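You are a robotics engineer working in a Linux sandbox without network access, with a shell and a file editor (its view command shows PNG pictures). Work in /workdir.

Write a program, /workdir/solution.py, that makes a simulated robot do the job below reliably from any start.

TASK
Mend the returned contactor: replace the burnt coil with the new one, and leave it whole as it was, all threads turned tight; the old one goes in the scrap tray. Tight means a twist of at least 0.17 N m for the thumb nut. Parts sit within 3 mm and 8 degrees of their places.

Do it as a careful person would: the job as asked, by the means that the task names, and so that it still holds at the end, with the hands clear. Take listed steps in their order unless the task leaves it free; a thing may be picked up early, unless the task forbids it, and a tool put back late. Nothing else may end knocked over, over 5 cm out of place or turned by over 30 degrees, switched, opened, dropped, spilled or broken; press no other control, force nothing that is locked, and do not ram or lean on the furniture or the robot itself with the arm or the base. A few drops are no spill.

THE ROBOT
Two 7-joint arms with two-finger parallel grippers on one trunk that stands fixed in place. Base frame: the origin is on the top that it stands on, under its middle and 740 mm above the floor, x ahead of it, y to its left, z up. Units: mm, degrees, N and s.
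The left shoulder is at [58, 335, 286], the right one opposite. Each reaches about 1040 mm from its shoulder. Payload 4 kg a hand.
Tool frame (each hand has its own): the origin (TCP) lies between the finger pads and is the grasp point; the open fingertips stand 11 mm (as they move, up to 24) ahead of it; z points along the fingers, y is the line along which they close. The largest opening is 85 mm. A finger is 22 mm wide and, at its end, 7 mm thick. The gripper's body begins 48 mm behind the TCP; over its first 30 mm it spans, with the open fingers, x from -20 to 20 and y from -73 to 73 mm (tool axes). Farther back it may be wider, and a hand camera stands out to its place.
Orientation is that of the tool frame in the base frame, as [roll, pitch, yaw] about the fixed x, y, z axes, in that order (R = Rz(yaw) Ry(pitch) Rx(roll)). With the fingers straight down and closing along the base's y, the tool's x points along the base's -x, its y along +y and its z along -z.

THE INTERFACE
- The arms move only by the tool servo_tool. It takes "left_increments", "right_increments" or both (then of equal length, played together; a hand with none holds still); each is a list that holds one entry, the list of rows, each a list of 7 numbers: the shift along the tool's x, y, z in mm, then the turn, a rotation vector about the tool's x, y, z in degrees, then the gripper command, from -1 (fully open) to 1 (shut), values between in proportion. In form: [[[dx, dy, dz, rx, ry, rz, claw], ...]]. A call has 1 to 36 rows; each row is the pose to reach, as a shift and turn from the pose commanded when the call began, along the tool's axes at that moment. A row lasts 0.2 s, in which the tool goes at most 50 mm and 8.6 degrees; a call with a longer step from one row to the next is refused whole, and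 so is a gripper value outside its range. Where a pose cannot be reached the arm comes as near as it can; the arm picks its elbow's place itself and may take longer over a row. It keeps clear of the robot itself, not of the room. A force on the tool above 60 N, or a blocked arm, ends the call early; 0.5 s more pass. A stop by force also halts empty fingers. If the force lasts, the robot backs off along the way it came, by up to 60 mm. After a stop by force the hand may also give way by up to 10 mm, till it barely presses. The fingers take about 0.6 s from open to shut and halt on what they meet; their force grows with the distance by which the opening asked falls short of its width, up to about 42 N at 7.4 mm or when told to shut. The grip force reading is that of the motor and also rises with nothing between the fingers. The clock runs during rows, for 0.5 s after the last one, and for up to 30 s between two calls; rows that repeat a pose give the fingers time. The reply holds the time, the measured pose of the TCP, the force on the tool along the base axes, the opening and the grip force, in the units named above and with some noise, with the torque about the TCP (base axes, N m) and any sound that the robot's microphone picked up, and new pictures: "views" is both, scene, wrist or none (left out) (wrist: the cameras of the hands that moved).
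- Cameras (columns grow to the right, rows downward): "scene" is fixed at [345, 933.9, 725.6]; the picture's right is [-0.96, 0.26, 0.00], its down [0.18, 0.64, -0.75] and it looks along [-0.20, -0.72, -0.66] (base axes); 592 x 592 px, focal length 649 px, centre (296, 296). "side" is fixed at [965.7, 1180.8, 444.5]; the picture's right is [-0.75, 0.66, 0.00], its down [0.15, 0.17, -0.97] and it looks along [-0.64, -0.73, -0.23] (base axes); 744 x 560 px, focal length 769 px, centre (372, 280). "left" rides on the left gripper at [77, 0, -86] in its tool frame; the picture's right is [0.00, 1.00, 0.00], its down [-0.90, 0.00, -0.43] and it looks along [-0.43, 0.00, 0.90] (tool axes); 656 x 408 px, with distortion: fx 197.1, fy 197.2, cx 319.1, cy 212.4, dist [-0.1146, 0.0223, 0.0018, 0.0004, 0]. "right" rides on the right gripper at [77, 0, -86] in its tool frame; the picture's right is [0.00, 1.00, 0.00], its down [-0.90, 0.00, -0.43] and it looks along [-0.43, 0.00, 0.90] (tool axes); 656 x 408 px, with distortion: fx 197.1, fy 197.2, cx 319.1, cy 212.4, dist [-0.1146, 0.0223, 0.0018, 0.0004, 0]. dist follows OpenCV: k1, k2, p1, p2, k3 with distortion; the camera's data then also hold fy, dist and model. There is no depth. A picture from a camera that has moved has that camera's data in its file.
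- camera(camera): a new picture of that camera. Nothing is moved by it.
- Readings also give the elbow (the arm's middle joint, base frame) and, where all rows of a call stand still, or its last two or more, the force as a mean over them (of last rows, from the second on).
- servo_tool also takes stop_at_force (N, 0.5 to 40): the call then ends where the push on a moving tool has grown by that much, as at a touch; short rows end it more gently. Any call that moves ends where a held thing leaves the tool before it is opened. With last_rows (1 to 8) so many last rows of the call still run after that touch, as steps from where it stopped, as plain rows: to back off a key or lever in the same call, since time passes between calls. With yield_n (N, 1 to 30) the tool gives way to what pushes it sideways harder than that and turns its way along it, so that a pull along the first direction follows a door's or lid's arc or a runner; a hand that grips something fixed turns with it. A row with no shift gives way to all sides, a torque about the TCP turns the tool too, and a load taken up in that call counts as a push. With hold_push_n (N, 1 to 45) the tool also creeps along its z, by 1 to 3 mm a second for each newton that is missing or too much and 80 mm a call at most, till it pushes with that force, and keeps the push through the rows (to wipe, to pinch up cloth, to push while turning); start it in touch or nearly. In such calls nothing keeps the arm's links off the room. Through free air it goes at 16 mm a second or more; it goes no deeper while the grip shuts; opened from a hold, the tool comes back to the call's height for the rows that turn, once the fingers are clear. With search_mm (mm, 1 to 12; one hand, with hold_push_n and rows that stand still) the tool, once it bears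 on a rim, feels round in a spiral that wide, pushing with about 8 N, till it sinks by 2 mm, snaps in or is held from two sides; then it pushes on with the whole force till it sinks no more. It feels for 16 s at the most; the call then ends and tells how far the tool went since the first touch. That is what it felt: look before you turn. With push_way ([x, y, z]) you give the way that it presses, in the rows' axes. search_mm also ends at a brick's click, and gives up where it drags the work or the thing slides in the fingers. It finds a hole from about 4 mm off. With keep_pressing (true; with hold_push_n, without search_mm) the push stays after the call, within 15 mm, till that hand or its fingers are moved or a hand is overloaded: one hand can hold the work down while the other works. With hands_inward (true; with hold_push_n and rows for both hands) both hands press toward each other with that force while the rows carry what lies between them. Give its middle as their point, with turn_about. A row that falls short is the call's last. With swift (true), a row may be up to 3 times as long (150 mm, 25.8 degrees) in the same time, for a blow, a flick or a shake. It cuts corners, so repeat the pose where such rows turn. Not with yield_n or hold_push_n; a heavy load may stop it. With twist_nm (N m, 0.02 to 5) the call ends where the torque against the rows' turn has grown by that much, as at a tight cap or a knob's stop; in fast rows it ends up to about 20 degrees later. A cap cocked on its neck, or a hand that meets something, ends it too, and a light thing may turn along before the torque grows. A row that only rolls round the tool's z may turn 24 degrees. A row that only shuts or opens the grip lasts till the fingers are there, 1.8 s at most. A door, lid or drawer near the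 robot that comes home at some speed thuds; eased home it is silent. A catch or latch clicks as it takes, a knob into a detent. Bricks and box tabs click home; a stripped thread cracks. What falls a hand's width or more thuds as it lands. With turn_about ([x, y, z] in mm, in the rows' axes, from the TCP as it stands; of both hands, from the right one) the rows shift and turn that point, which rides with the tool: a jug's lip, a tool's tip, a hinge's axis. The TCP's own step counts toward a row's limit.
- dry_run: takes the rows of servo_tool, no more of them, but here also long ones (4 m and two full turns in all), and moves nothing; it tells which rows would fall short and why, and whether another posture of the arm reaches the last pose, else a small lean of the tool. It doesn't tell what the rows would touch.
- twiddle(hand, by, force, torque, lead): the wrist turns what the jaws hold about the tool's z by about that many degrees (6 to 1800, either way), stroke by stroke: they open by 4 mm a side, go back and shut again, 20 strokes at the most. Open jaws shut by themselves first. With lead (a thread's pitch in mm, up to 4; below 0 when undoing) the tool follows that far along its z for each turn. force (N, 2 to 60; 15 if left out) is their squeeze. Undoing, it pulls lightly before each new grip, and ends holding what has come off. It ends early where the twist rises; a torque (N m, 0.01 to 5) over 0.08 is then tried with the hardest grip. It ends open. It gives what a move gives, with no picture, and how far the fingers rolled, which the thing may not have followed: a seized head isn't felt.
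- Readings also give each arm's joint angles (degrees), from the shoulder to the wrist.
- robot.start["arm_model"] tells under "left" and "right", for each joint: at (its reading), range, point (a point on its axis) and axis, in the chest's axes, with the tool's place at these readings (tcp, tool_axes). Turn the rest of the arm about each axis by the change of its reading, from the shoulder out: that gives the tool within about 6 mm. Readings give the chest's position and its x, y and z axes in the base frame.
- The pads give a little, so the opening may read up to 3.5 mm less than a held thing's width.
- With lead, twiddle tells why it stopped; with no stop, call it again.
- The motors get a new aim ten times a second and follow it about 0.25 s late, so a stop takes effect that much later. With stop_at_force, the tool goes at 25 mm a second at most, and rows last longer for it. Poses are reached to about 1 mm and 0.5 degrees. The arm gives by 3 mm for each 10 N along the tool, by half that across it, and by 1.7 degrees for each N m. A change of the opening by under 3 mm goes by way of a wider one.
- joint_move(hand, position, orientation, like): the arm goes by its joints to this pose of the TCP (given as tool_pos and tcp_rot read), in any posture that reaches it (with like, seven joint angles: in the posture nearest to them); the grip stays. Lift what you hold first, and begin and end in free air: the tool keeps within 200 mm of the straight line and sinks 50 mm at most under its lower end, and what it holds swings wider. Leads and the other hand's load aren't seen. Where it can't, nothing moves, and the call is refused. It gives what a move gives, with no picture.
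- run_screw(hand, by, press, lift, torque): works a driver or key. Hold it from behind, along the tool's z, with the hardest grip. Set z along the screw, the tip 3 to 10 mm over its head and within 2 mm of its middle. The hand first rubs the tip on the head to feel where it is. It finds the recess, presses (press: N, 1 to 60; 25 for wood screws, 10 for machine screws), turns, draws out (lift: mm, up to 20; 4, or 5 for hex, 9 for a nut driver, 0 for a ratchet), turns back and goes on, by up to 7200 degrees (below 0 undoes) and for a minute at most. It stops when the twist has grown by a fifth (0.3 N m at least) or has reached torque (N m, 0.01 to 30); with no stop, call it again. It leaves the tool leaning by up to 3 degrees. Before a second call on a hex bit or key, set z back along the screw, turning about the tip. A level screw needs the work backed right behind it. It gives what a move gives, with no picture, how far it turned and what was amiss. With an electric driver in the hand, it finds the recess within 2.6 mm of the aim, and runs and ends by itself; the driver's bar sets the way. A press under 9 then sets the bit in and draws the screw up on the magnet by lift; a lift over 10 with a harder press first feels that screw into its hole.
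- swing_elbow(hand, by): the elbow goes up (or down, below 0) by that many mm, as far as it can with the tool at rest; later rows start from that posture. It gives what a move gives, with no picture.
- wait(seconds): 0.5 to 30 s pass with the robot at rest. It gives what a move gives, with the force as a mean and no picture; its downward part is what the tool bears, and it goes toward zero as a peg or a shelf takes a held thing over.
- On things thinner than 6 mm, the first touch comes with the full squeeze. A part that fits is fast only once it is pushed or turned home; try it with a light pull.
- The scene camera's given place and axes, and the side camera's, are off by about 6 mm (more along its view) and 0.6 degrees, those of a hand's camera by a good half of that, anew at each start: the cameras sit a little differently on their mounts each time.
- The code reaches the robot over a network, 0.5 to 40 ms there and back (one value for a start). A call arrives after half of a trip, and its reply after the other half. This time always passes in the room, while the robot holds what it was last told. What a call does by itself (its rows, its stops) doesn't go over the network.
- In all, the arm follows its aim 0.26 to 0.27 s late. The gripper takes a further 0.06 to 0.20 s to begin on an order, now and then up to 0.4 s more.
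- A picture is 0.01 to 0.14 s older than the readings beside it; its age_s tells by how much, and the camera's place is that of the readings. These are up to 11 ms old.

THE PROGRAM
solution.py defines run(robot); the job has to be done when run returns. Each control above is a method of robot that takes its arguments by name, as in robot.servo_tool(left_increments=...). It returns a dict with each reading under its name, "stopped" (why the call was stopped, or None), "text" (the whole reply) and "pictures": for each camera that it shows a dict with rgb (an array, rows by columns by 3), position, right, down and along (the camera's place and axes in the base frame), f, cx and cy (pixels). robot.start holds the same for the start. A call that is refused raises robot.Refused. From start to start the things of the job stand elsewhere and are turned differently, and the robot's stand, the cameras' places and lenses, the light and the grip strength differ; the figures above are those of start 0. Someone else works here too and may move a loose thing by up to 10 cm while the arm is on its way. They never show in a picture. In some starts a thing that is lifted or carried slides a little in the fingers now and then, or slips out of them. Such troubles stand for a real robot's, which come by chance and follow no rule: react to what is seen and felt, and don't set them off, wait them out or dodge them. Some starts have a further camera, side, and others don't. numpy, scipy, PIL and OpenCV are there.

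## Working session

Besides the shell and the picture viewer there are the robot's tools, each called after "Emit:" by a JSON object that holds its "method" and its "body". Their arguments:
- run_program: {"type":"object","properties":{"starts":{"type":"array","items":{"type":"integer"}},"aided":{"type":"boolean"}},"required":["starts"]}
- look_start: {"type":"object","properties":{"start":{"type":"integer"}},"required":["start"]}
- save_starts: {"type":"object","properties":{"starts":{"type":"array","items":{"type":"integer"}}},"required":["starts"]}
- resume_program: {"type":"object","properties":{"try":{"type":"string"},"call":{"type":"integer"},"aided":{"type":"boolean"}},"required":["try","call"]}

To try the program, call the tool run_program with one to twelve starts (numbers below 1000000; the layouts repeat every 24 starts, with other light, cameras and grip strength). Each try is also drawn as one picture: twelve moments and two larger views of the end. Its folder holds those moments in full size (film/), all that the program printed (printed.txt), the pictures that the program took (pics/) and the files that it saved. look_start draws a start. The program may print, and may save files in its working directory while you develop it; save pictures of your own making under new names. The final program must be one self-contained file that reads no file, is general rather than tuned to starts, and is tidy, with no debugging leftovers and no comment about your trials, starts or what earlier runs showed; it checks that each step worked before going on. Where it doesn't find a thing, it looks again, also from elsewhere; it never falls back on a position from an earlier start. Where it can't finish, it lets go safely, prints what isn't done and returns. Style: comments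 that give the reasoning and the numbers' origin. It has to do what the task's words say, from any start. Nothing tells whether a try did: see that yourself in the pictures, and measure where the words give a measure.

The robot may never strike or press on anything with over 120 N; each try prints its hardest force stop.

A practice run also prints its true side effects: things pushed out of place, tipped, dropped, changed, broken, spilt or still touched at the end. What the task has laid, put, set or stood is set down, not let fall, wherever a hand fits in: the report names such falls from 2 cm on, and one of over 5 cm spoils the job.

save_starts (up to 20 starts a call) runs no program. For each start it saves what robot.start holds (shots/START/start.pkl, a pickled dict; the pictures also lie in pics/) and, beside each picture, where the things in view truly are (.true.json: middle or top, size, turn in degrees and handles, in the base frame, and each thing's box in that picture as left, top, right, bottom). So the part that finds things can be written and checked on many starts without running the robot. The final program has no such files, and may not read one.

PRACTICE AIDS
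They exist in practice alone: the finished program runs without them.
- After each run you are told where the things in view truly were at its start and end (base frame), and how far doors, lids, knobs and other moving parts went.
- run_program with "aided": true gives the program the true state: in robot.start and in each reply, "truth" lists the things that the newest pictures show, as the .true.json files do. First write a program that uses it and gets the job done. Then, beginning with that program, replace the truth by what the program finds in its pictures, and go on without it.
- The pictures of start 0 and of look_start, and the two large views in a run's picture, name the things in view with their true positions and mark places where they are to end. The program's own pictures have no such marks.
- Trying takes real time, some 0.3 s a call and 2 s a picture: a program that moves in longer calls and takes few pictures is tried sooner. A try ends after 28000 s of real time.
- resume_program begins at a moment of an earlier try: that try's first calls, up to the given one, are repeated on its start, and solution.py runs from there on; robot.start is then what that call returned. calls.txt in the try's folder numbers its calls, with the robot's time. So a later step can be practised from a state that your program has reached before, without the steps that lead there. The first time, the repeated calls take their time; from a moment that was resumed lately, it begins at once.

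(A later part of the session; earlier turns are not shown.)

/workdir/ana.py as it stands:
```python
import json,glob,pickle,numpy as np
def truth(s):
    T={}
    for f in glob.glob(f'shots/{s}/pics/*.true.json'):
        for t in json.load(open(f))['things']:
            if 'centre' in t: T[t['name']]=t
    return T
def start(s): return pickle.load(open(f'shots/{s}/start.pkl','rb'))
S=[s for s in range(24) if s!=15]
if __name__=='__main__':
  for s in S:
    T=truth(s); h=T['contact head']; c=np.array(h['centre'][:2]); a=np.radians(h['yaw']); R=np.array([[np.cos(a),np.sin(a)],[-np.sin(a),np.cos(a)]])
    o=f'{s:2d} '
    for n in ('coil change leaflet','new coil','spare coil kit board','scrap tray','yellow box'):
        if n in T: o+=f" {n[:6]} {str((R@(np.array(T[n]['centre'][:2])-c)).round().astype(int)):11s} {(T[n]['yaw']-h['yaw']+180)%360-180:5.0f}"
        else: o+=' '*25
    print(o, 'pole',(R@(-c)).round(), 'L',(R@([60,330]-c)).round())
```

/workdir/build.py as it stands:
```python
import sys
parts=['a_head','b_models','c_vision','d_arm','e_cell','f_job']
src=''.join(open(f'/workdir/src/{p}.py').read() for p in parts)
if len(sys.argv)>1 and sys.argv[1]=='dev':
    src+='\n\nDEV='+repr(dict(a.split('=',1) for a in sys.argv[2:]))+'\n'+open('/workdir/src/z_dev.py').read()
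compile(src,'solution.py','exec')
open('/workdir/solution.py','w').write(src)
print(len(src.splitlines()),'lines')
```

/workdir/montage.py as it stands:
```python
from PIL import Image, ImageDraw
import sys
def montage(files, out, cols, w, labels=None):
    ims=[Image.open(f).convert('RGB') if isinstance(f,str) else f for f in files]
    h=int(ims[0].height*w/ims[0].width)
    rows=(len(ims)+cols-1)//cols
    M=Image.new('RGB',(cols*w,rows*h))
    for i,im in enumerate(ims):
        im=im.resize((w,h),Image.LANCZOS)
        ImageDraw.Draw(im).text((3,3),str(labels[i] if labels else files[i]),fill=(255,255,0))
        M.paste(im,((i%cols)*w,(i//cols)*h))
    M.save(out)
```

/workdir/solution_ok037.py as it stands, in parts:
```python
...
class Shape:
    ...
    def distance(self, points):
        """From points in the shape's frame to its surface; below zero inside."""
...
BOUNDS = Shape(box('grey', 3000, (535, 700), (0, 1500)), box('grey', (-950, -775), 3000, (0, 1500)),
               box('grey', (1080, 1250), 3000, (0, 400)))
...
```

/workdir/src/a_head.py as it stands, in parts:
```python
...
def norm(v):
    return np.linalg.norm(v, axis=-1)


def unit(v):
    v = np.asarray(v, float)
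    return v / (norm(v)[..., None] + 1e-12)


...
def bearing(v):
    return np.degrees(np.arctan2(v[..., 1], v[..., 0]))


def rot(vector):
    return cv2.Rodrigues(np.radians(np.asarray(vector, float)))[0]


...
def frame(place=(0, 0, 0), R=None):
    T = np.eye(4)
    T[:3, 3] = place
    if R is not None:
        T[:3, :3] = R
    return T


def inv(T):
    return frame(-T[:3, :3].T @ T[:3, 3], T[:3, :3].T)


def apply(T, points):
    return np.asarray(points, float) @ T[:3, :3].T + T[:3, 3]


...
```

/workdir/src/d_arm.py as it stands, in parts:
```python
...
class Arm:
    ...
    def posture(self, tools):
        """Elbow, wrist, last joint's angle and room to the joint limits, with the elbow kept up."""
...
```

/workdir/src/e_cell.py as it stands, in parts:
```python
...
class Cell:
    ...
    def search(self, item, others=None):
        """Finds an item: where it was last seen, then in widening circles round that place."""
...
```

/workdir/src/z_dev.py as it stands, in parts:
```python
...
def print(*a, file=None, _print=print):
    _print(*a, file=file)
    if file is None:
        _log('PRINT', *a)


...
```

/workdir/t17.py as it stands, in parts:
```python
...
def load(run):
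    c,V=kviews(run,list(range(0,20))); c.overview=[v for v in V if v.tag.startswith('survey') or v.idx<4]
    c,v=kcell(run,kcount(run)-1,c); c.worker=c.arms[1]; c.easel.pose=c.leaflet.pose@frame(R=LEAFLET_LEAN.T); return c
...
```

```bash
cd /workdir; for s in 1204 1206; do echo == $s; grep -n -B4 -A3 " wait" runs/046_start$s/calls.txt | awk -F'[-:]' '{print $2 $3}' | paste -sd'|' | sed 's/||/\n/g' | cut -c1-260; cat runs/046_start$s/printed.txt; done; cat src/x_resume.py; sed -n 1,60p src/z_dev.py
```

```text
== 1204
62 203.0 s servo_tool|63 203.0 s camera|64 205.6 s swing_elbow|65 208.8 s servo_tool|66 210.8 s wait|67 212.2 s servo_tool|68 213.3 s servo_tool|69 214.7 s servo_tool
202 517.1 s camera|203 517.9 s servo_tool|204 519.3 s servo_tool|205 521.0 s servo_tool|206 523.0 s wait|207 523.9 s servo_tool|208 525.9 s wait|209 531.2 s servo_tool|210 536.0 s servo_tool|211 540.5 s servo_tool
376 835.6 s camera|377 835.8 s dry_run|378 835.8 s dry_run|379 837.9 s servo_tool|380 838.9 s wait|381 839.9 s wait|382 840.9 s wait|383 841.9 s wait|384 849.1 s servo_tool|385 856.4 s servo_tool|386 863.4 s servo_tool
436 961.2 s camera|437 961.4 s dry_run|438 961.4 s dry_run|439 963.2 s servo_tool|440 964.2 s wait|441 965.2 s wait|442 966.2 s wait|443 967.2 s wait|444 973.1 s servo_tool|445 978.7 s servo_tool|446 985.0 s servo_tool
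467 1057.8 s servo_tool|468 1059.1 s servo_tool|469 1060.4 s servo_tool|470 1060.5 s camera|471 1062.7 s wait|472 1063.8 s servo_tool|473 1065.2 s servo_tool
Trying again: the thumb nut slipped out of the fingers.
Trying again: the new coil slipped out of the fingers.
Trying again: the right arm was stopped on its way.
The contactor is mended.
== 1206
226 525.8 s servo_tool|227 527.5 s servo_tool|228 527.6 s camera|229 531.0 s servo_tool|230 533.0 s wait|231 534.4 s servo_tool|232 538.6 s servo_tool|233 538.7 s camera
246 572.4 s servo_tool|247 574.1 s servo_tool|248 574.1 s camera|249 578.1 s servo_tool|250 580.1 s wait|251 582.4 s swing_elbow|252 584.0 s servo_tool|253 584.0 s camera
286 653.1 s servo_tool|287 653.2 s camera|288 654.6 s servo_tool|289 656.4 s servo_tool|290 658.4 s wait|291 659.1 s servo_tool|292 660.5 s servo_tool|293 661.9 s servo_tool
353 757.1 s camera|354 757.3 s dry_run|355 757.3 s dry_run|356 759.2 s servo_tool|357 760.3 s wait|358 761.3 s wait|359 762.3 s wait|360 763.4 s wait|361 770.2 s servo_tool|362 776.8 s servo_tool|363 783.9 s servo_tool
419 899.1 s servo_tool|420 899.2 s dry_run|421 899.2 s dry_run|422 901.2 s servo_tool|423 902.3 s wait|424 903.3 s wait|425 904.3 s wait|426 905.4 s wait|427 912.0 s servo_tool|428 918.9 s servo_tool|429 925.5 s servo_tool
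445 983.9 s servo_tool|446 985.1 s servo_tool|447 986.5 s servo_tool|448 986.5 s camera|449 988.7 s wait|450 991.5 s swing_elbow|451 993.3 s servo_tool
Trying again: the head slipped out of the fingers.
Trying again: the right arm was stopped on its way.
Trying again: the head slipped out of the fingers.
The contactor is mended.
_R, _I = DEV['run'], int(DEV['pic'])
def _kl(i):
    s = pickle.load(open(f'/workdir/runs/{_R}/keep/{i:03d}.pkl', 'rb')); s['pic']['rgb'] = cv2.imdecode(s['pic']['rgb'], 1); return s
_pinit = _Proxy.__init__
def _pi(self, robot):
    ks = [_kl(k) for k in range(4)]
    self._r, self.Refused, self.now = robot, robot.Refused, {k: v for k, v in robot.start.items() if k != 'pictures'}
    self.start = {**ks[0]['reply'], 'pictures': {k['cam']: k['pic'] for k in ks[::-1] if 'poses' not in k}}
    self._state = {**self.start, **self.now}
    _keep(self.start, self.start)
_Proxy.__init__ = _pi
def _setstate(cell, s):
    cell.reply.update(s['reply'])
    if 'poses' not in s: return
    for t, (n, p) in zip((cell.jig, cell.housing, cell.tray, cell.board, cell.leaflet, *cell.parts), s['poses']): t.pose = p
    cell.bench = cell.jig.pose
    for p, f in zip(cell.parts, s['fitted']): p.fitted = f
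    if cell.leaflet.pose is not None: cell.easel.pose = cell.leaflet.pose @ frame(R=LEAFLET_LEAN.T)
    for a in cell.arms:
        a.camera.mount, a.camera.stiffness = s['mounts'][a.name]
def _restore(job):
    cell = job.cell; robot = cell.robot
    for i in range(20):
        s = _kl(i)
        if i > 3 and 'survey' not in s['tag']: break
        _setstate(cell, s)
        if s['cam'] in ('scene', 'side'): cell.overview.append(cell.room_view(s['pic']))
        elif 'poses' in s:
            class F:
                start = robot.start
                def camera(self, camera): return {'pictures': {camera: s['pic']}}
            cell.robot = F(); cell.overview.append(cell.arms[s['cam'] == 'right'].look()); cell.robot = robot
    _setstate(cell, _kl(_I)); cell.reply.update(robot.now)
    for a in cell.arms: a.aim, a.opening = a.pose, min(85, float(a.reading('grip_width')))
    above = np.array([cell.housing.pose @ frame((x, 0, z), down(0)) for x in (-34, 34) for z in (58, 200)])
    cell.worker = max(cell.arms, key=lambda arm: -np.abs(norm(above[:, :2, 3] - arm.shoulder[:2]) - 480).max())
    for p in cell.parts: p.sure = p.fitted is not None
_tasks0 = Job.tasks
Job.tasks = lambda self: [('restore', _restore, self)] + _tasks0(self)[int(DEV['from']):]
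if 'more' in DEV: exec(open('/workdir/src/' + DEV['more']).read())
import os, time, pickle, traceback, functools
np.set_printoptions(precision=1, suppress=True, linewidth=200)
_LOG = open('log.txt', 'w', buffering=1)
os.makedirs('keep', exist_ok=True)
_S = dict(depth=0, n=0, pic=0, t=0.0, truth={}, cell=None, stack=[])
_NAMES = {'new coil': 'new coil', 'burnt coil': 'burnt coil', 'armature': 'sprung armature', 'head': 'contact head',
          'thumb nut': 'thumb nut', 'housing': 'magnet housing', 'jig': 'repair jig', 'board': 'spare coil kit board',
          'scrap tray': 'scrap tray', 'leaflet': 'coil change leaflet'}


def _log(*a):
    print(f"{_S['t']:6.1f} {time.process_time():5.0f}c " + '  ' * _S['depth'] + ' '.join(str(x) for x in a), file=_LOG)


def _p(T):
    if T is None:
        return 'None'
    return f'{T[:3, 3]} yaw {bearing(T[:3, 0]):.1f} tilt {tilt_of(T):.1f}'


def _err(th):
    if th.pose is None:
        return f'{th.name}: unknown'
    ts = _S['truth'].get(_NAMES.get(th.name), [])
    o = f'{th.name}: c={th.centre} yaw {bearing(th.pose[:3, 0]):.1f} tilt {tilt_of(th.pose):.1f}'
    if ts:
        c = th.centre.copy()
        if 'coil' in th.name:
            c = apply(th.pose, th.shape.centre * (1, 1, 0) + 16.5 * Z)
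        t = min(ts, key=lambda t: norm(c - t['centre']))
        o += f" | err {c - t['centre']} dyaw {wrap(bearing(th.pose[:3, 0]) - t['yaw']):.1f} true tilt {t['tilt']}"
    return o


def _short(a):
    if isinstance(a, Thing):
        return a.name
    if isinstance(a, Arm):
        return a.name
    if isinstance(a, Step):
        return f'Step({_short(a.grasp)} -> {_p(a.goal)} last={a.last})'
    if isinstance(a, Nudge):
        return f'Nudge({a.arm.name} at {a.tool[:3, 3]} z={a.tool[:3, 2]} x={a.tool[:3, 0]} by {a.shift} top={a.on_top})'
    if isinstance(a, Grasp):
        return f'Grasp({a.arm.name} at {a.pose[:3, 3]} y={a.pose[:3, 1]} z={a.pose[:3, 2]} w={a.width:.1f} o={a.opening:.0f})'
    if isinstance(a, np.ndarray):
        return _p(a) if a.shape == (4, 4) else str(a) if a.size < 7 else f'arr{a.shape}'
    if isinstance(a, (list, tuple)):
        if a and isinstance(a[0], View):
            return 'views' + str([getattr(v, 'idx', '-') for v in a])
        return '[' + ', '.join(_short(x) for x in a) + ']' if len(a) < 4 else f'list{len(a)}'
    if isinstance(a, View):
        return f"view{getattr(a, 'idx', '-')}"
    if isinstance(a, (float, np.floating)):
        return f'{a:.2f}'
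    return str(a)[:60]


def _trace(cls, name, quiet=False):
    f = getattr(cls, name)
```

```bash
cd /workdir; cat > solution.py <<'EOF'
def run(robot):
    print(robot.start['text'][:1500])
    print('stopped:', robot.start['stopped'])
EOF
```

```text
(no output)
```

Emit:
{"method": "resume_program", "body": {"try": "046_start1204", "call": 207, "aided": true}}

```text
start 1204: the program ran to its end; ended at 524 s after 0 calls; force stops 0; side effects: none; picture: runs/047_start1204/film.png
truly, at the start (base frame, mm): new coil middle [197.0, 409.0, 17.0], turned 98.0 degrees; contact head middle [140.0, 175.0, 79.0], turned -90.0 degrees; thumb nut middle [140.0, 209.0, 110.0], turned -90.0 degrees; thumb nut middle [140.0, 141.0, 110.0], turned -90.0 degrees; burnt coil middle [138.0, 175.0, 42.0], turned -90.0 degrees; scrap tray top [102.0, -177.0, 4.0], turned -88.0 degrees; coil change leaflet middle [444.0, 205.0, 133.0], turned -78.0 degrees; magnet housing middle [140.0, 175.0, 62.0], turned -90.0 degrees; repair jig middle [140.0, 175.0, 9.0], turned -90.0 degrees; yellow box middle [300.0, -305.0, 8.0], turned -89.0 degrees; scrap tray middle [102.0, -177.0, 15.0], turned -88.0 degrees
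truly, at the end (base frame, mm): new coil middle [236.0, 450.0, 22.0], turned 104.0 degrees; sprung armature middle [239.0, 317.0, 21.0], turned -90.0 degrees; contact head middle [299.0, -103.0, 23.0], turned -120.0 degrees; thumb nut middle [279.0, 176.0, 9.0], turned 145.0 degrees; thumb nut middle [273.0, 48.0, 9.0], turned -170.0 degrees; burnt coil middle [105.0, -174.0, 21.0], turned -122.0 degrees; scrap tray top [102.0, -177.0, 4.0], turned -88.0 degrees; spare coil kit board middle [52.0, 482.0, 4.0], turned -80.0 degrees; magnet housing middle [140.0, 175.0, 62.0], turned -90.0 degrees; repair jig middle [140.0, 175.0, 9.0], turned -90.0 degrees; coil change leaflet middle [444.0, 205.0, 133.0], turned -78.0 degrees
t: 523.9
left_tool_pos: [-10.2, 590.5, 380.8]
left_tcp_rot: [179.9, 0.2, 105.0]
left_ft_force: [0.2, 0.6, -0.4]
left_ft_torque: [0.02, -0.01, 0.02]
left_grip_width: 85.3
left_grip_force: 0.0
left_joint angles: [-110.8, -5.8, -4.6, 98.4, -0.6, 87.6, 1.3]
left_elbow: [68.3, 288.3, 704.0]
right_tool_pos: [195.9, 406.7, 86.7]
right_tcp_rot: [180.0, -15.1, 98.2]
right_ft_force: [0.2, -0.5, 0.2]
right_ft_torque: [-0.01, 0.02, 0.0]
right_grip_width: 33.1
right_grip_force: 0.1
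right_joint angles: [79.1, 62.4, 5.6, 45.1, -12.1, 58.9, 26.0]
right_elbow: [135.9, 36.5, 478.3]
right joints allow a turn about the tool's z of: [220.0, -70.0]
chest position: [-0.1, -0.2, 285.8]
chest axes: [[1.0, 0.0, 0.0], [0.0, 1.0, 0.0], [0.0, 0.0, 1.0]]
stopped in row 1 (right hand): the held thing left the tool; the commanded pose is now the measured one
stopped: stopped in row 1 (right hand): the held thing left the tool; the commanded pose is now the measured one
```

Emit:
{"method": "resume_program", "body": {"try": "046_start1206", "call": 249, "aided": true}}

```text
start 1206: the program ran to its end; ended at 578 s after 0 calls; force stops 0; side effects: rw head is still touched; picture: runs/048_start1206/film.png
truly, at the start (base frame, mm): new coil middle [525.0, 639.0, 25.0], turned 106.0 degrees; contact head middle [364.0, 378.0, 79.0], turned -135.0 degrees; thumb nut middle [388.0, 402.0, 110.0], turned -135.0 degrees; thumb nut middle [340.0, 354.0, 110.0], turned -135.0 degrees; burnt coil middle [363.0, 379.0, 42.0], turned -135.0 degrees; scrap tray top [104.0, 146.0, 4.0], turned -148.0 degrees; magnet housing middle [364.0, 378.0, 62.0], turned -135.0 degrees; repair jig middle [364.0, 378.0, 9.0], turned -135.0 degrees; coil change leaflet middle [612.0, 288.0, 133.0], turned -136.0 degrees; yellow box middle [138.0, -74.0, 8.0], turned -134.0 degrees; spare coil kit board middle [549.0, 608.0, 4.0], turned -168.0 degrees; scrap tray middle [104.0, 146.0, 15.0], turned -148.0 degrees
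truly, at the end (base frame, mm): new coil middle [363.0, 380.0, 42.0], turned -135.0 degrees; sprung armature middle [365.0, 379.0, 70.0], turned -134.0 degrees; contact head middle [339.0, 62.0, 81.0], turned 180.0 degrees; thumb nut middle [291.0, 196.0, 9.0], turned 78.0 degrees; thumb nut middle [521.0, 447.0, 9.0], turned 125.0 degrees; burnt coil middle [104.0, 143.0, 21.0], turned 107.0 degrees; scrap tray top [104.0, 146.0, 4.0], turned -148.0 degrees; yellow box middle [138.0, -74.0, 8.0], turned -134.0 degrees; scrap tray middle [104.0, 146.0, 15.0], turned -148.0 degrees; coil change leaflet middle [613.0, 289.0, 133.0], turned -137.0 degrees; magnet housing middle [364.0, 379.0, 62.0], turned -135.0 degrees; repair jig middle [364.0, 378.0, 9.0], turned -135.0 degrees
t: 578.1
left_tool_pos: [534.3, 204.0, 379.7]
left_tcp_rot: [179.7, 0.0, -15.3]
left_ft_force: [0.4, -0.8, 0.3]
left_ft_torque: [0.02, 0.04, -0.05]
left_grip_width: 85.2
left_grip_force: 0.1
left_joint angles: [11.8, 25.1, -4.9, 61.0, 1.7, 94.0, -0.8]
left_elbow: [234.7, 299.8, 667.9]
right_tool_pos: [348.1, 48.8, 114.7]
right_tcp_rot: [-168.6, 25.6, -31.8]
right_ft_force: [0.7, 0.0, -3.6]
right_ft_torque: [0.06, 0.1, 0.03]
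right_grip_width: 45.5
right_grip_force: 33.9
right_joint angles: [3.8, 47.2, -50.5, 102.8, 11.3, 38.5, -84.8]
right_elbow: [362.2, -315.8, 572.6]
right joints allow a turn about the tool's z of: [140.0, -310.0]
the right upper arm leant on something, up to 51 N
chest position: [0.1, 0.2, 285.9]
chest axes: [[1.0, 0.0, -0.0001], [0.0, 1.0, 0.0], [0.0001, 0.0, 1.0]]
hardest press of base, trunk or arm so far: 45 N
stops so far: 1
stopped in row 17 (right hand): the arm was blocked (upper arm on something outside); the commanded pose is now the measured one
stopped: stopped in row 17 (right hand): the arm was blocked (upper arm on something outside); the commanded pose is now the measured one
```

```bash
cd /workdir; python3 build.py; cmp solution.py solution_046.py
```

```text
2393 lines
```

```bash
cd /workdir; grep -n -B3 -A6 "BOUNDS" src/b_models.py; cat > t46.py <<'EOF'
from off import *
import json
d='runs/046_start1206/pics/'
fs=sorted(glob.glob(d+'*.json'))
def tool_of(j):
    Rc=np.column_stack([j['right'],j['down'],j['along']]); Rm=np.column_stack([[0,1,0],unit([-0.9,0,-0.43]),unit([-0.43,0,0.9])])
    R=Rc@Rm.T; u,_,vt=np.linalg.svd(R); R=u@vt
    return frame(np.array(j['position'])-R@np.array([77,0,-86.]),R)
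for f in fs:
    n=int(os.path.basename(f)[:3])
    if 215<n<300:
        j=json.load(open(f))
        if 'scene' in f: continue
        T=tool_of(j); print(os.path.basename(f),T[:3,3],'z',np.round(T[:3,2]*100),'heading',round(bearing(T[:3,0])))
EOF
python3 t46.py; ls runs/048_start1206 runs/048_start1206/film
```

```text
164-LEAFLET_STAND = Shape(box('grey', 420, (70, 200), (0, 125)), box('grey', 420, (135, 200), (125, 250)))
165-# The bench stands in a corner, with another one at its right. Plain walls give a camera nothing
166-# to hold on to, so the arms keep within these bounds round the jig, which include all of the work.
167:BOUNDS = Shape(box('grey', 3000, (535, 700), (0, 1500)), box('grey', (-950, -775), 3000, (0, 1500)),
168-               box('grey', (1080, 1250), 3000, (0, 400)))
169-# The pads of the open gripper in the tool frame, as a calibrated hand camera shows them.
170-PADS = Shape(box('print', (-11.8, 12), (43.5, 49.1), (-26.5, 11.6), 'y'))
171-
172-
173-def fingertip(opening):
runs/048_start1206:
calls.txt
film
film.png
printed.txt
solution.py

runs/048_start1206/film:
00_0s.png
01_36s.png
02_63s.png
03_91s.png
04_116s.png
05_157s.png
06_193s.png
07_248s.png
08_313s.png
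09_395s.png
10_472s.png
11_578s.pngTraceback (most recent call last):
  File "/workdir/t46.py", line 10, in <module>
    n=int(os.path.basename(f)[:3])
          ^^
NameError: name 'os' is not defined. Did you mean: 'fs'? Or did you forget to import 'os'?
```

View /workdir/runs/048_start1206/film.png

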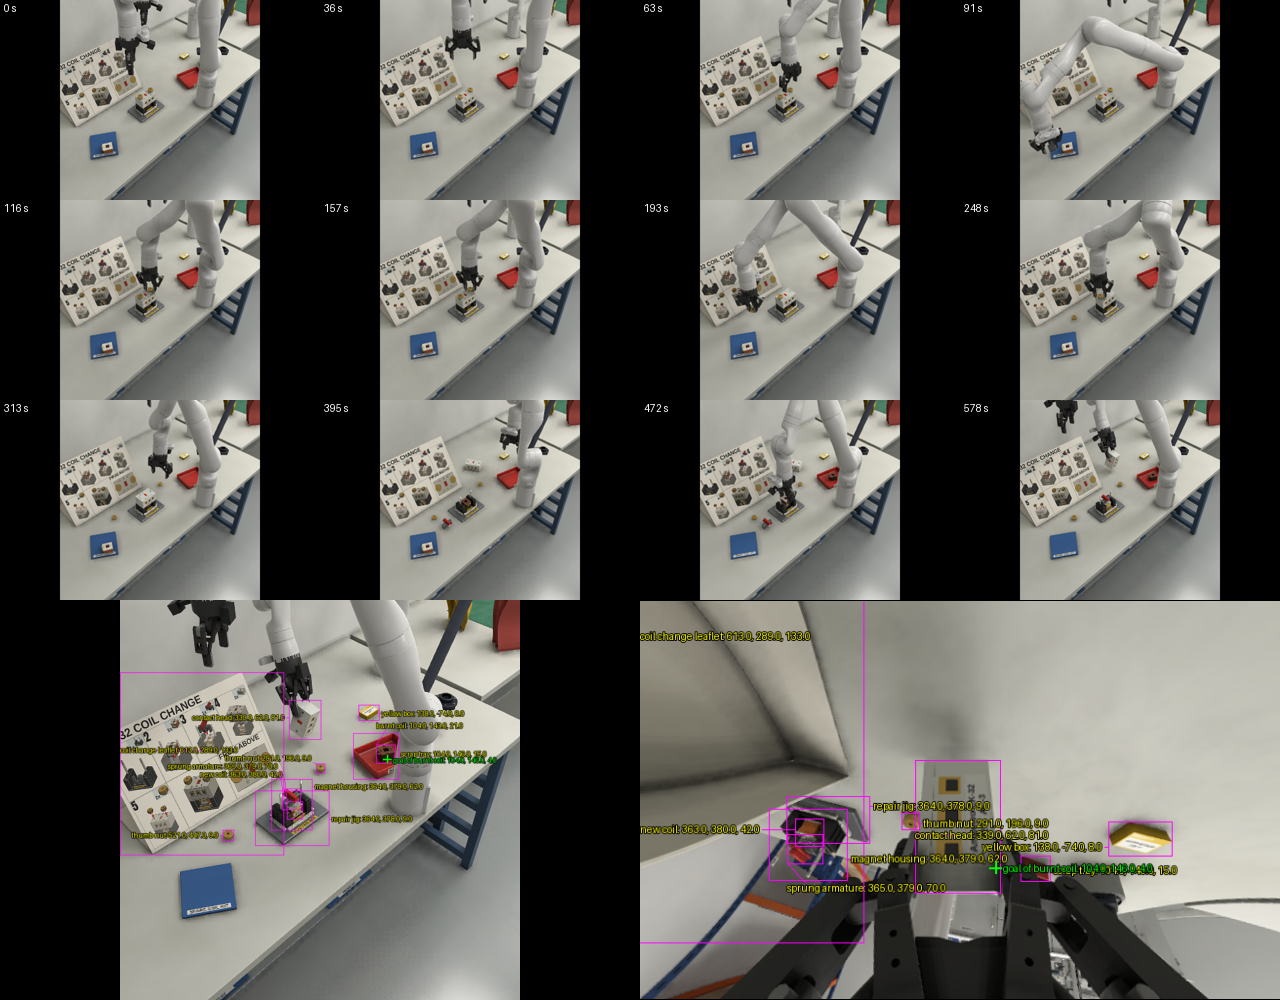

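```bash
cd /workdir; sed -i 's/^import json/import json, os/' t46.py; cat >> t46.py <<'EOF'
sh=np.array([58,-335,286.])
class A: shoulder=sh
T=frame((348.1,48.8,114.7),Rotation.from_euler('xyz',[-168.6,25.6,-31.8],degrees=True).as_matrix())
e,w,r,room=Arm.posture(A,T[None]); B=frame((364,378,0),rot(-135*Z))
print('planned elbow',e,'wrist',w,'roll',r,'room',room,'in bench frame',apply(inv(B),e),apply(inv(B),w),'true',apply(inv(B),np.array([362.2,-315.8,572.6])), 'shoulder',apply(inv(B),sh))
EOF
python3 t46.py; sed -n 228,262p runs/046_start1206/calls.txt | paste -sd'|'; grep -l "leant\|blocked" runs/*/log.txt | head -30
```

```text
219_left.json [523.9 638.6  98.4] z [   0.    0. -100.] heading -73
221_left.json [327.1 344.  172.7] z [  -0.    0. -100.] heading 45
224_left.json [363.  380.3 167.3] z [   1.    1. -100.] heading 45
227_left.json [362.2 380.6  84. ] z [   0.   -0. -100.] heading 45
233_left.json [364.2 381.2 165.8] z [  -0.    0. -100.] heading 45
236_left.json [450.  492.9 100.6] z [   0.    0. -100.] heading 45
239_left.json [451.2 492.7  40.2] z [   0.    0. -100.] heading 45
243_left.json [451.1 492.8  96.3] z [   0.    0. -100.] heading 45
246_left.json [328.  343.1 180.3] z [  -1.   -0. -100.] heading 46
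248_left.json [364.  379.  174.6] z [  -0.   -0. -100.] heading 46
251_left.json [364.1 379.3 108.7] z [  -1.   -0. -100.] heading 45
256_left.json [364.  379.3 166. ] z [  -0.   -0. -100.] heading 45
259_left.json [332.2  40.2  96.4] z [  -0.    1. -100.] heading -15
262_left.json [330.6  40.3  36.1] z [  -0.    1. -100.] heading -15
267_left.json [330.6  40.5  92.2] z [  -0.    0. -100.] heading -15
272_left.json [304.6 224.7 148.4] z [  -0.    0. -100.] heading 120
274_left.json [369.1 197.5 147.9] z [  -0.    0. -100.] heading 60
276_left.json [304.6 225.2 103.5] z [   0.   -0. -100.] heading -30
281_right.json [284.9 161.8  87.8] z [ 75.  22. -63.] heading 16
284_right.json [330.6 175.9  50.4] z [ 75.  22. -63.] heading 16
288_right.json [329.1 174.9 104.9] z [ 74.  23. -63.] heading 17
293_right.json [354.3  35.  126.7] z [-62.  17. -77.] heading -15
planned elbow [[ 260.2 -191.2  626.1]] wrist [[427.3 -72.3 388.3]] roll [-40.7] room [32.] in bench frame [[475.9 329.  626.1]] [[273.6 363.1 388.3]] true [491.9 489.3 572.6] shoulder [720.5 287.8 286. ]
228 527.6 s camera|229 531.0 s servo_tool|230 533.0 s wait|231 534.4 s servo_tool|232 538.6 s servo_tool|233 538.7 s camera|234 541.6 s servo_tool|235 541.7 s camera|236 546.5 s servo_tool|237 546.5 s camera|238 555.3 s servo_tool|239 559.9 s servo_tool|240 565.9 s servo_tool|241 566.0 s camera|242 566.8 s servo_tool|243 569.9 s servo_tool|244 570.0 s camera|245 571.0 s servo_tool|246 572.4 s servo_tool|247 574.1 s servo_tool|248 574.1 s camera|249 578.1 s servo_tool|250 580.1 s wait|251 582.4 s swing_elbow|252 584.0 s servo_tool|253 584.0 s camera|254 584.9 s servo_tool|255 587.5 s servo_tool|256 589.6 s servo_tool|257 590.8 s servo_tool|258 592.3 s servo_tool|259 592.4 s camera|260 595.1 s servo_tool|261 600.2 s servo_tool|262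 602.5 s joint_move
runs/028_start12/log.txt
runs/028_start9/log.txt
```

```bash
cd /workdir; sed -n 60,218p src/z_dev.py | grep -n -i "elbow\|drift\|servo" ; grep -h "leant\|blocked" runs/028_start12/log.txt runs/028_start9/log.txt | cut -c1-300; cat off.py | head -50; grep -n "elbow" mock.py
```

```text
124:                     'q', np.array(s[hand + '_joint angles']).round().astype(int)[[2, 3, 5, 6]], 'el%.0f' % _S['cell'].arms[hand == 'right'].posture(frame(s[hand + '_tool_pos'], Rotation.from_euler('xyz', s[hand + '_tcp_rot'], degrees=True).as_matrix())[None])[0][0].__sub__(s[hand + '_elbow']).__pow__(2).sum() ** .5,
1138.0   237c       #412 servo r n=36 [-738.6  -17.5  115.3   -1.9   -2.8   17. ]  -> [ 422.8 -254.6  387.7] [-178.5   -6.1   20.1] F [-3.6  3.7  3. ] T -0.15 w 84.8 0.0 q [14 89 82 12] el4 STOP stopped in row 5 (right hand): the arm was blocked  
1517.0   302c       #552 servo r n=36 [-739.5  -48.1   85.4   -4.5   -5.2   19.8]  -> [ 421.4 -254.2  393.7] [-176.   -11.2   22.1] F [-3.4  2.9  4. ] T -0.11 w 84.7 0.1 q [14 92 79 18] el6 STOP stopped in row 5 (right hand): the arm was blocked  
1777.3   356c       #650 servo r n=36 [-739.   426.5  -98.9   -8.4   -2.5  136. ]  -> [ 527.3 -147.5  377.8] [-177.2   -9.6   -0.5] F [-0.5  1.7  0.2] T -0.04 w 84.7 0.0 q [ 25  72  80 -15] el34 STOP stopped in row 6 (right hand): the arm was blocked  
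 992.8   140c         #376 servo r n=22 [-476.1 -184.9  -30.9   -4.4   -2.8  144.4]  -> [ 399.5 -271.3  389.3] [-179.3   -9.4   51.5] F [-4.4  5.9 -0.8] T -0.23 w 84.3 0.1 q [ 8 93 82 49] el6 STOP stopped in row 5 (right hand): the arm was blocked  
 996.4   140c         #378 servo r n=25 [-517.8 -113.3  -81.9  -16.     1.9  147.7]  -> [ 395.9 -273.3  398.3] [-175.8  -12.1   43.3] F [-0.5  3.1  0.5] T 0.19 w 84.9 0.2 q [10 93 83 45] el6 STOP stopped in row 5 (right hand): the arm was blocked  
1000.0   140c         #380 servo r n=26 [-528.9  -69.6  -93.9  -18.9    4.2  147.4]  -> [ 393.4 -274.9  406.1] [-173.2  -15.2   34. ] F [-1.4  3.7  2. ] T -0.09 w 84.7 0.1 q [11 94 82 40] el13 STOP stopped in row 5 (right hand): the arm was blocked  
import sys,glob,pickle,time
for f in ('a_head','b_models','c_vision','d_arm','e_cell','f_job'): exec(compile(open(f'/workdir/src/{f}.py').read(),f'/workdir/src/{f}.py','exec'))
from montage import *
import ana
np.set_printoptions(precision=1,suppress=True,linewidth=170)
class Fake:
    class Refused(Exception): pass
    def __init__(s,start): s.start=start
if __name__=='__main__':
    st=ana.start(6); print(st.keys()); print(st['arm_model']['left'])
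    c=Cell(Fake(st))
    for p in c.parts: print(p.name,len(p.attitudes),[np.round(R[2],2).tolist() for R in p.attitudes], len(resting_attitudes(p.shape)))
    for a in c.arms:
        print(a.shoulder,a.polar(a.aim),a.posture(a.aim[None]),a.reading('joint angles'),a.reading('elbow'),a.joint_points()[3])
def kload(run,i):
    s=pickle.load(open(glob.glob(f'/workdir/runs/{run}/keep')[0]+f'/{i:03d}.pkl','rb')); s['pic']['rgb']=cv2.imdecode(s['pic']['rgb'],1); return s
def kcount(run): return len(glob.glob(f'/workdir/runs/{run}/keep/*.pkl'))
def kcell(run,i,cell=None):
    """A cell in the state in which picture i was taken, and that view."""
    s=kload(run,i)
    if cell is None:
        ks=[kload(run,k) for k in range(4)]; cell=Cell(Fake({**ks[0]['reply'],'pictures':{k['cam']:k['pic'] for k in ks[::-1] if 'poses' not in k}}))
    cell.reply.update(s['reply'])
    if 'poses' in s:
        for t,(n,p) in zip((cell.jig,cell.housing,cell.tray,cell.board,cell.leaflet,*cell.parts),s['poses']): t.pose=p
        cell.bench=cell.jig.pose
        for p,f in zip(cell.parts,s['fitted']): p.fitted=f
        if cell.leaflet.pose is not None: cell.easel.pose=cell.leaflet.pose@frame(R=LEAFLET_LEAN.T)
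        for a in cell.arms:
            a.camera.mount,a.camera.stiffness=s['mounts'][a.name]; a.held=None; a.aim=a.pose; a.opening=float(a.reading('grip_width'))
            if a.name in s['held']: a.held,a.hold=cell.parts[s['held'][a.name][0]],s['held'][a.name][1]
    if s['cam'] in('left','right'):
        a=cell.arms[s['cam']=='right']
        cell.robot.camera=lambda camera: {'pictures':{camera:s['pic']}}
        v=a.look(); v.tool=a.pose
    else: v=cell.room_view(s['pic'])
    v.rgb=s['pic']['rgb']; v.truth=s['truth']; v.tag=s['tag']; v.idx=i
    return cell,v
def kviews(run,I):
    cell=None; V=[]
    for i in I:
        cell,v=kcell(run,i,cell); V.append(v)
    return cell,V
def overlay(v,things,others=(),size=500,centre=None,half=None):
    c=things[0].centre if centre is None else centre
    uv=v.project(c)[0]; h=half or things[0].shape.radius/v.pixel(c)*1.15; k=size/(2*h)
    M=np.array([[k,0,size/2-k*uv[0]],[0,k,size/2-k*uv[1]]])
    im=cv2.warpAffine(v.rgb,M,(size,size),flags=cv2.INTER_CUBIC); im=(255*(im/255.)**.75).astype('u1')
    for th in things:
        p,a,f,px,cl=match_edges(v,th,[t for t in (*things,*others) if t is not th],2)
17:    def swing_elbow(s,**k): return {}
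47:Arm.elbow_drift=lambda s:0
```

```bash
cd /workdir; cat > t47.py <<'EOF'
import re,glob,numpy as np
from scipy.spatial.transform import Rotation as Ro
rows=[]
for f in sorted(glob.glob('runs/0[34]*/log.txt')):
    if int(f[5:8])<33: continue
    last={}
    for l in open(f):
        m=re.search(r'#(\d+) (\w+) (?:([lr]) n=(\d+))?.*-> \[([^\]]*)\] \[([^\]]*)\].* el(\d+)',l)
        if not m: continue
        h=m[3]
        if h is None:
            mm=re.search(r"(left|right)",l); 
            if not mm: continue
            h=mm[1][0]
        p=np.array(m[5].split(),float); e=np.array(m[6].split(),float); el=int(m[7])
        R=Ro.from_euler('xyz',e,degrees=True).as_matrix()
        if m[2]=='servo' and h in last and m[4]:
            p0,R0,el0=last[h]
            rows.append((int(m[4]),el0,el,np.degrees(np.arccos(np.clip(R0[:,2]@R[:,2],-1,1))),np.degrees(Ro.from_matrix(R0.T@R).magnitude()),np.linalg.norm(p-p0)))
        last[h]=(p,R,el)
a=np.array(rows); print(len(a)); g=a[:,2]-a[:,1]
print('drift pct',np.percentile(a[:,2],[50,90,99,99.9,100]))
for lo,hi in((1,3),(4,6),(7,10),(11,15),(16,22),(23,36)):
    for name,sel in(('upright',a[:,3]<5),('tilting',a[:,3]>=5)):
        s=(a[:,0]>=lo)&(a[:,0]<=hi)&sel
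        if s.any(): print(lo,hi,name,s.sum(),np.percentile(g[s],[50,90,99,100]).round(), 'per row max',(g[s]/a[s,0]).max().round(1))
i=np.argsort(-g)[:25]; np.set_printoptions(suppress=True,precision=0); print(a[i])
EOF
python3 t47.py; grep -m5 "swing\|joint_move" runs/045_start1098/log.txt | cut -c1-250
```

```text
23640
drift pct [ 56.    221.    302.    388.722 461.   ]
1 3 upright 8092 [ 0.  2.  5. 89.] per row max 44.5
4 6 upright 2450 [  0.  58. 253. 277.] per row max 46.2
4 6 tilting 14 [-6.  4.  7.  7.] per row max 1.8
7 10 upright 2834 [  0.  10.  46. 128.] per row max 12.8
7 10 tilting 42 [18. 59. 84. 94.] per row max 10.4
11 15 upright 3408 [  0.  23.  69. 201.] per row max 13.4
11 15 tilting 79 [ 12.  57. 107. 155.] per row max 11.1
16 22 upright 4686 [  1.  36. 115. 306.] per row max 15.3
16 22 tilting 212 [ 12.  67. 154. 175.] per row max 10.3
23 36 upright 1360 [  2.  81. 211. 374.] per row max 10.4
23 36 tilting 463 [  1.  92. 205. 371.] per row max 10.3
[[ 36.  31. 405.   3.  52. 228.]
 [ 36.  15. 386.  46.  59. 379.]
 [ 36.  48. 412.  17.  23. 465.]
 [ 36.   4. 321.   4.  85. 602.]
 [ 36.   8. 318.   1.  60. 582.]
 [ 20.  67. 373.   0. 143.  46.]
 [ 36.  90. 391.  38. 101. 367.]
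 [ 30.  43. 332.   0. 144. 232.]
 [ 19.  12. 300.   0.  90. 398.]
 [  6.  14. 291.   0. 108.   1.]
 [  6.  19. 296.   0. 108.   1.]
 [  6.  19. 295.   0. 108.   1.]
 [  6.  15. 291.   1. 108.   2.]
 [  6.  21. 297.   1. 108.   1.]
 [  6.  13. 287.   0. 108.   1.]
 [  6.   3. 277.   0. 108.   1.]
 [  6.   7. 280.   0. 108.   1.]
 [  6.  23. 296.   0. 108.   1.]
 [  6.   7. 278.   0. 108.   1.]
 [  6.   8. 278.   0. 108.   1.]
 [  6.   3. 273.   0. 108.   0.]
 [  6.  13. 283.   0. 108.   2.]
 [  6.  12. 280.   0. 108.   1.]
 [  6.   6. 273.   0. 108.   2.]
 [  6.   3. 268.   0. 108.   1.]]
  72.4    20c     #25 swing r n=0  {'by': 300} -> [ 18.  104.2 166.2] [-180.    0.  180.] F [-0.4 -0.5 -0.2] T -0.01 w 84.9 0.0 q [ -6 101  53  82] el19  SHORT 
 344.5    27c     #109 swing r n=0  {'by': 300} -> [ 11.9 141.3 157.2] [179.9   0.4 -11.7] F [ 0.1 -1.1  0. ] T 0.03 w 24.9 38.0 q [   7   94   55 -103] el10  SHORT 
 563.5    54c     #210 swing l n=0  {'by': 300} -> [-117.   159.1   85. ] [-179.7   -0.1  120.1] F [-0.3  0.3 -0.3] T -0.03 w 58.5 0.0 q [ -8 140  22  97] el22  SHORT 
 647.6    62c     #251 swing r n=0  {'by': 300} -> [ 11.6 174.6 164.6] [-180.    -0.7   90.2] F [ 0.7 -0.3  0. ] T -0.01 w 67.1 0.0 q [-10  87  59 -11] el33  SHORT 
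 658.3    62c     #255 swing l n=0  {'by': 300} -> [534.4 456.4 378.9] [180.    0.1  15.3] F [0.1 0.1 0.3] T 0.01 w 57.9 0.1 q [-14  61  94  -5] el29  SHORT 
```

```bash
cd /workdir; cat > t48.py <<'EOF'
import glob,pickle,re,numpy as np
np.set_printoptions(suppress=True,precision=0)
for d in sorted(glob.glob('runs/0[2-4]*/keep')):
    fs=sorted(glob.glob(d+'/*.pkl'))
    if not fs: continue
    s=pickle.load(open(fs[-1],'rb')); r=s['reply']
    o=[(k,v) for k,v in r.items() if 'press' in k or 'leant' in k or 'stops' in k]
    t=[l for l in str(r.get('text','')).split('\n') if 'press' in l or 'leant' in l]
    if o or t: print(d,o,t)
print(list(r.keys()))
EOF
python3 t48.py; sed -n 172,200p src/z_dev.py
```

```text
runs/028_start12/keep [('stops so far', '11, the hardest at 80 N')] []
runs/028_start9/keep [('stops so far', '9, the hardest at 73 N'), ('the right forearm leant on something, up to 20 N', ''), ('the right forearm leant on something, up to 45 N', ''), ('hardest press of base, trunk or arm so far', '38 N'), ('the right forearm leant on something, up to 22 N', '')] []
runs/041_start618/keep [('the left upper arm leant on something, up to 6 N', '')] []
['stopped', 't', 'left_tool_pos', 'left_tcp_rot', 'left_ft_force', 'left_ft_torque', 'left_grip_width', 'left_grip_force', 'left_joint angles', 'left_elbow', 'right_tool_pos', 'right_tcp_rot', 'right_ft_force', 'right_ft_torque', 'right_grip_width', 'right_grip_force', 'right_joint angles', 'right_elbow', 'chest position', 'chest axes', 'arm_model', "left joints allow a turn about the tool's z of", 'taken', "right joints allow a turn about the tool's z of", 'right hand out of reach, approached as far as the arm can', 'left_mean force', 'right_mean force', 'every row is in reach', 'stopped in row 9 (right hand)',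 'stopped in row 7 (right hand)', 'stopped in row 6 (right hand)', 'stopped in row 10 (right hand)', 'left hand out of reach, approached as far as the arm can', 'stopped in row 8 (left hand)', 'stopped in row 22 (right hand)', 'stopped in row 15 (right hand)', 'stopped in row 20 (right hand)', 'stopped in row 5 (right hand)', 'stopped in row 3 (right hand)', 'stopped in row 13 (right hand)', 'stopped in row 4 (right hand)']
            _S['t'] = r.get('t', _S['t'])
            if name == 'camera':
                _log(f"#{_S['n']} picture {_S['pic']} {k['camera']}")
            else:
                hand = k.get('hand') or (_S['cell'].worker.name if name == 'wait' and _S['cell'].worker else None) or ('left' if 'left_increments' in k else 'right')
                rows = k.get(hand + '_increments', [[]])[0]
                opt = {a: b for a, b in k.items() if 'increments' not in a and a != 'hand'}
                s = self._state
                _log(f"#{_S['n']} {name[:5]} {hand[0]} n={len(rows)} {np.array(rows[-1][:6]) if rows else ''} {opt or ''} ->",
                     np.array(s[hand + '_tool_pos']), np.array(s[hand + '_tcp_rot']), 'F', np.array(s[hand + '_ft_force']),
                     'T', s[hand + '_ft_torque'][2], 'w', s[hand + '_grip_width'], s[hand + '_grip_force'],
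                     'q', np.array(s[hand + '_joint angles']).round().astype(int)[[2, 3, 5, 6]], 'el%.0f' % _S['cell'].arms[hand == 'right'].posture(frame(s[hand + '_tool_pos'], Rotation.from_euler('xyz', s[hand + '_tcp_rot'], degrees=True).as_matrix())[None])[0][0].__sub__(s[hand + '_elbow']).__pow__(2).sum() ** .5,
                     ('STOP ' + r['stopped'][:50]) if r.get('stopped') else '', 'SHORT' if any('out of reach' in a for a in r) else '',
                     ('HEARD ' + str(r['heard'])) if r.get('heard') else '')
            _keep(r, self._state)
            return r
        return call


_job_init, _tasks, _run = Job.__init__, Job.tasks, run


def _ji(self, robot):
    _job_init(self, robot)
    _S['cell'], _S['job'] = self.cell, self


Job.__init__ = _ji
Job.tasks = lambda self: _tasks(self)[:int(DEV.get('tasks', 99))]
```

```bash
cd /workdir; cat > t49.py <<'EOF'
from off import *
import os
out=[]
for d in sorted(glob.glob('runs/0[34]*/keep')):
    if int(d[5:8])<35: continue
    S=[]
    for f in sorted(glob.glob(d+'/*.pkl')):
        s=pickle.load(open(f,'rb')); s.pop('pic'); S.append(s)
    B=next((s['poses'][0][1] for s in S if s.get('poses') and s['poses'][0][1] is not None),None)
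    if B is None: continue
    best={}
    for i,s in enumerate(S):
        for a in('left','right'):
            e=apply(inv(B),np.array(s['reply'][a+'_elbow'],float))
            g=BOUNDS.distance(e[None])[0]-47
            k=(a,'survey' if 'survey' in s['tag'] or i<4 else 'job')
            if k not in best or g<best[k][0]: best[k]=(round(g),i)
        if any('leant' in k for k in s['reply']) and 'leant' not in best: best['leant']=(i,s['tag'],s['reply']['t'])
    st=int(d.split('start')[1].split('/')[0])
    print(d[5:-5],st%24,{k:v for k,v in best.items() if k=='leant' or v[0]<150})
EOF
python3 t49.py
```

```text
035_start25 1 {}
035_start28 4 {}
035_start41 17 {('right', 'survey'): (143, 7)}
036_start26 2 {}
036_start27 3 {}
036_start32 8 {}
036_start34 10 {}
036_start35 11 {('right', 'survey'): (145, 7), ('right', 'job'): (138, 133)}
036_start37 13 {}
036_start42 18 {}
036_start45 21 {}
038_start49 1 {}
038_start53 5 {('right', 'job'): (73, 34)}
038_start56 8 {}
038_start66 18 {('left', 'job'): (129, 54)}
038_start72 0 {('right', 'job'): (-31, 100)}
038_start74 2 {}
039_start100 4 {}
039_start101 5 {}
039_start103 7 {}
039_start105 9 {}
039_start106 10 {}
039_start107 11 {}
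039_start114 18 {('right', 'job'): (27, 83)}
039_start96 0 {}
039_start97 1 {}
039_start98 2 {('right', 'job'): (102, 105)}
039_start99 3 {}
040_start480 0 {}
040_start481 1 {}
040_start482 2 {}
040_start484 4 {}
040_start485 5 {}
040_start488 8 {}
040_start492 12 {}
040_start494 14 {}
040_start498 18 {}
040_start501 21 {}
040_start502 22 {}
040_start503 23 {}
041_start600 0 {}
041_start602 2 {}
041_start603 3 {}
041_start605 5 {}
041_start606 6 {}
041_start608 8 {}
041_start610 10 {}
041_start611 11 {}
041_start613 13 {}
041_start614 14 {}
041_start616 16 {}
041_start618 18 {'leant': (50, 'move:burnt coil/set_down:burnt coil', 541.7)}
042_start720 0 {}
042_start721 1 {}
042_start722 2 {}
042_start725 5 {}
042_start733 13 {}
042_start734 14 {}
042_start738 18 {}
042_start742 22 {}
043_start840 0 {}
043_start841 1 {}
043_start842 2 {}
043_start844 4 {}
043_start845 5 {}
043_start851 11 {('right', 'survey'): (146, 7), ('right', 'job'): (119, 41)}
043_start852 12 {}
043_start853 13 {}
043_start854 14 {}
043_start855 15 {}
043_start858 18 {}
043_start861 21 {}
045_start1080 0 {('right', 'job'): (146, 93)}
045_start1081 1 {}
045_start1082 2 {}
045_start1084 4 {}
045_start1085 5 {('right', 'job'): (143, 94)}
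045_start1098 18 {}
```

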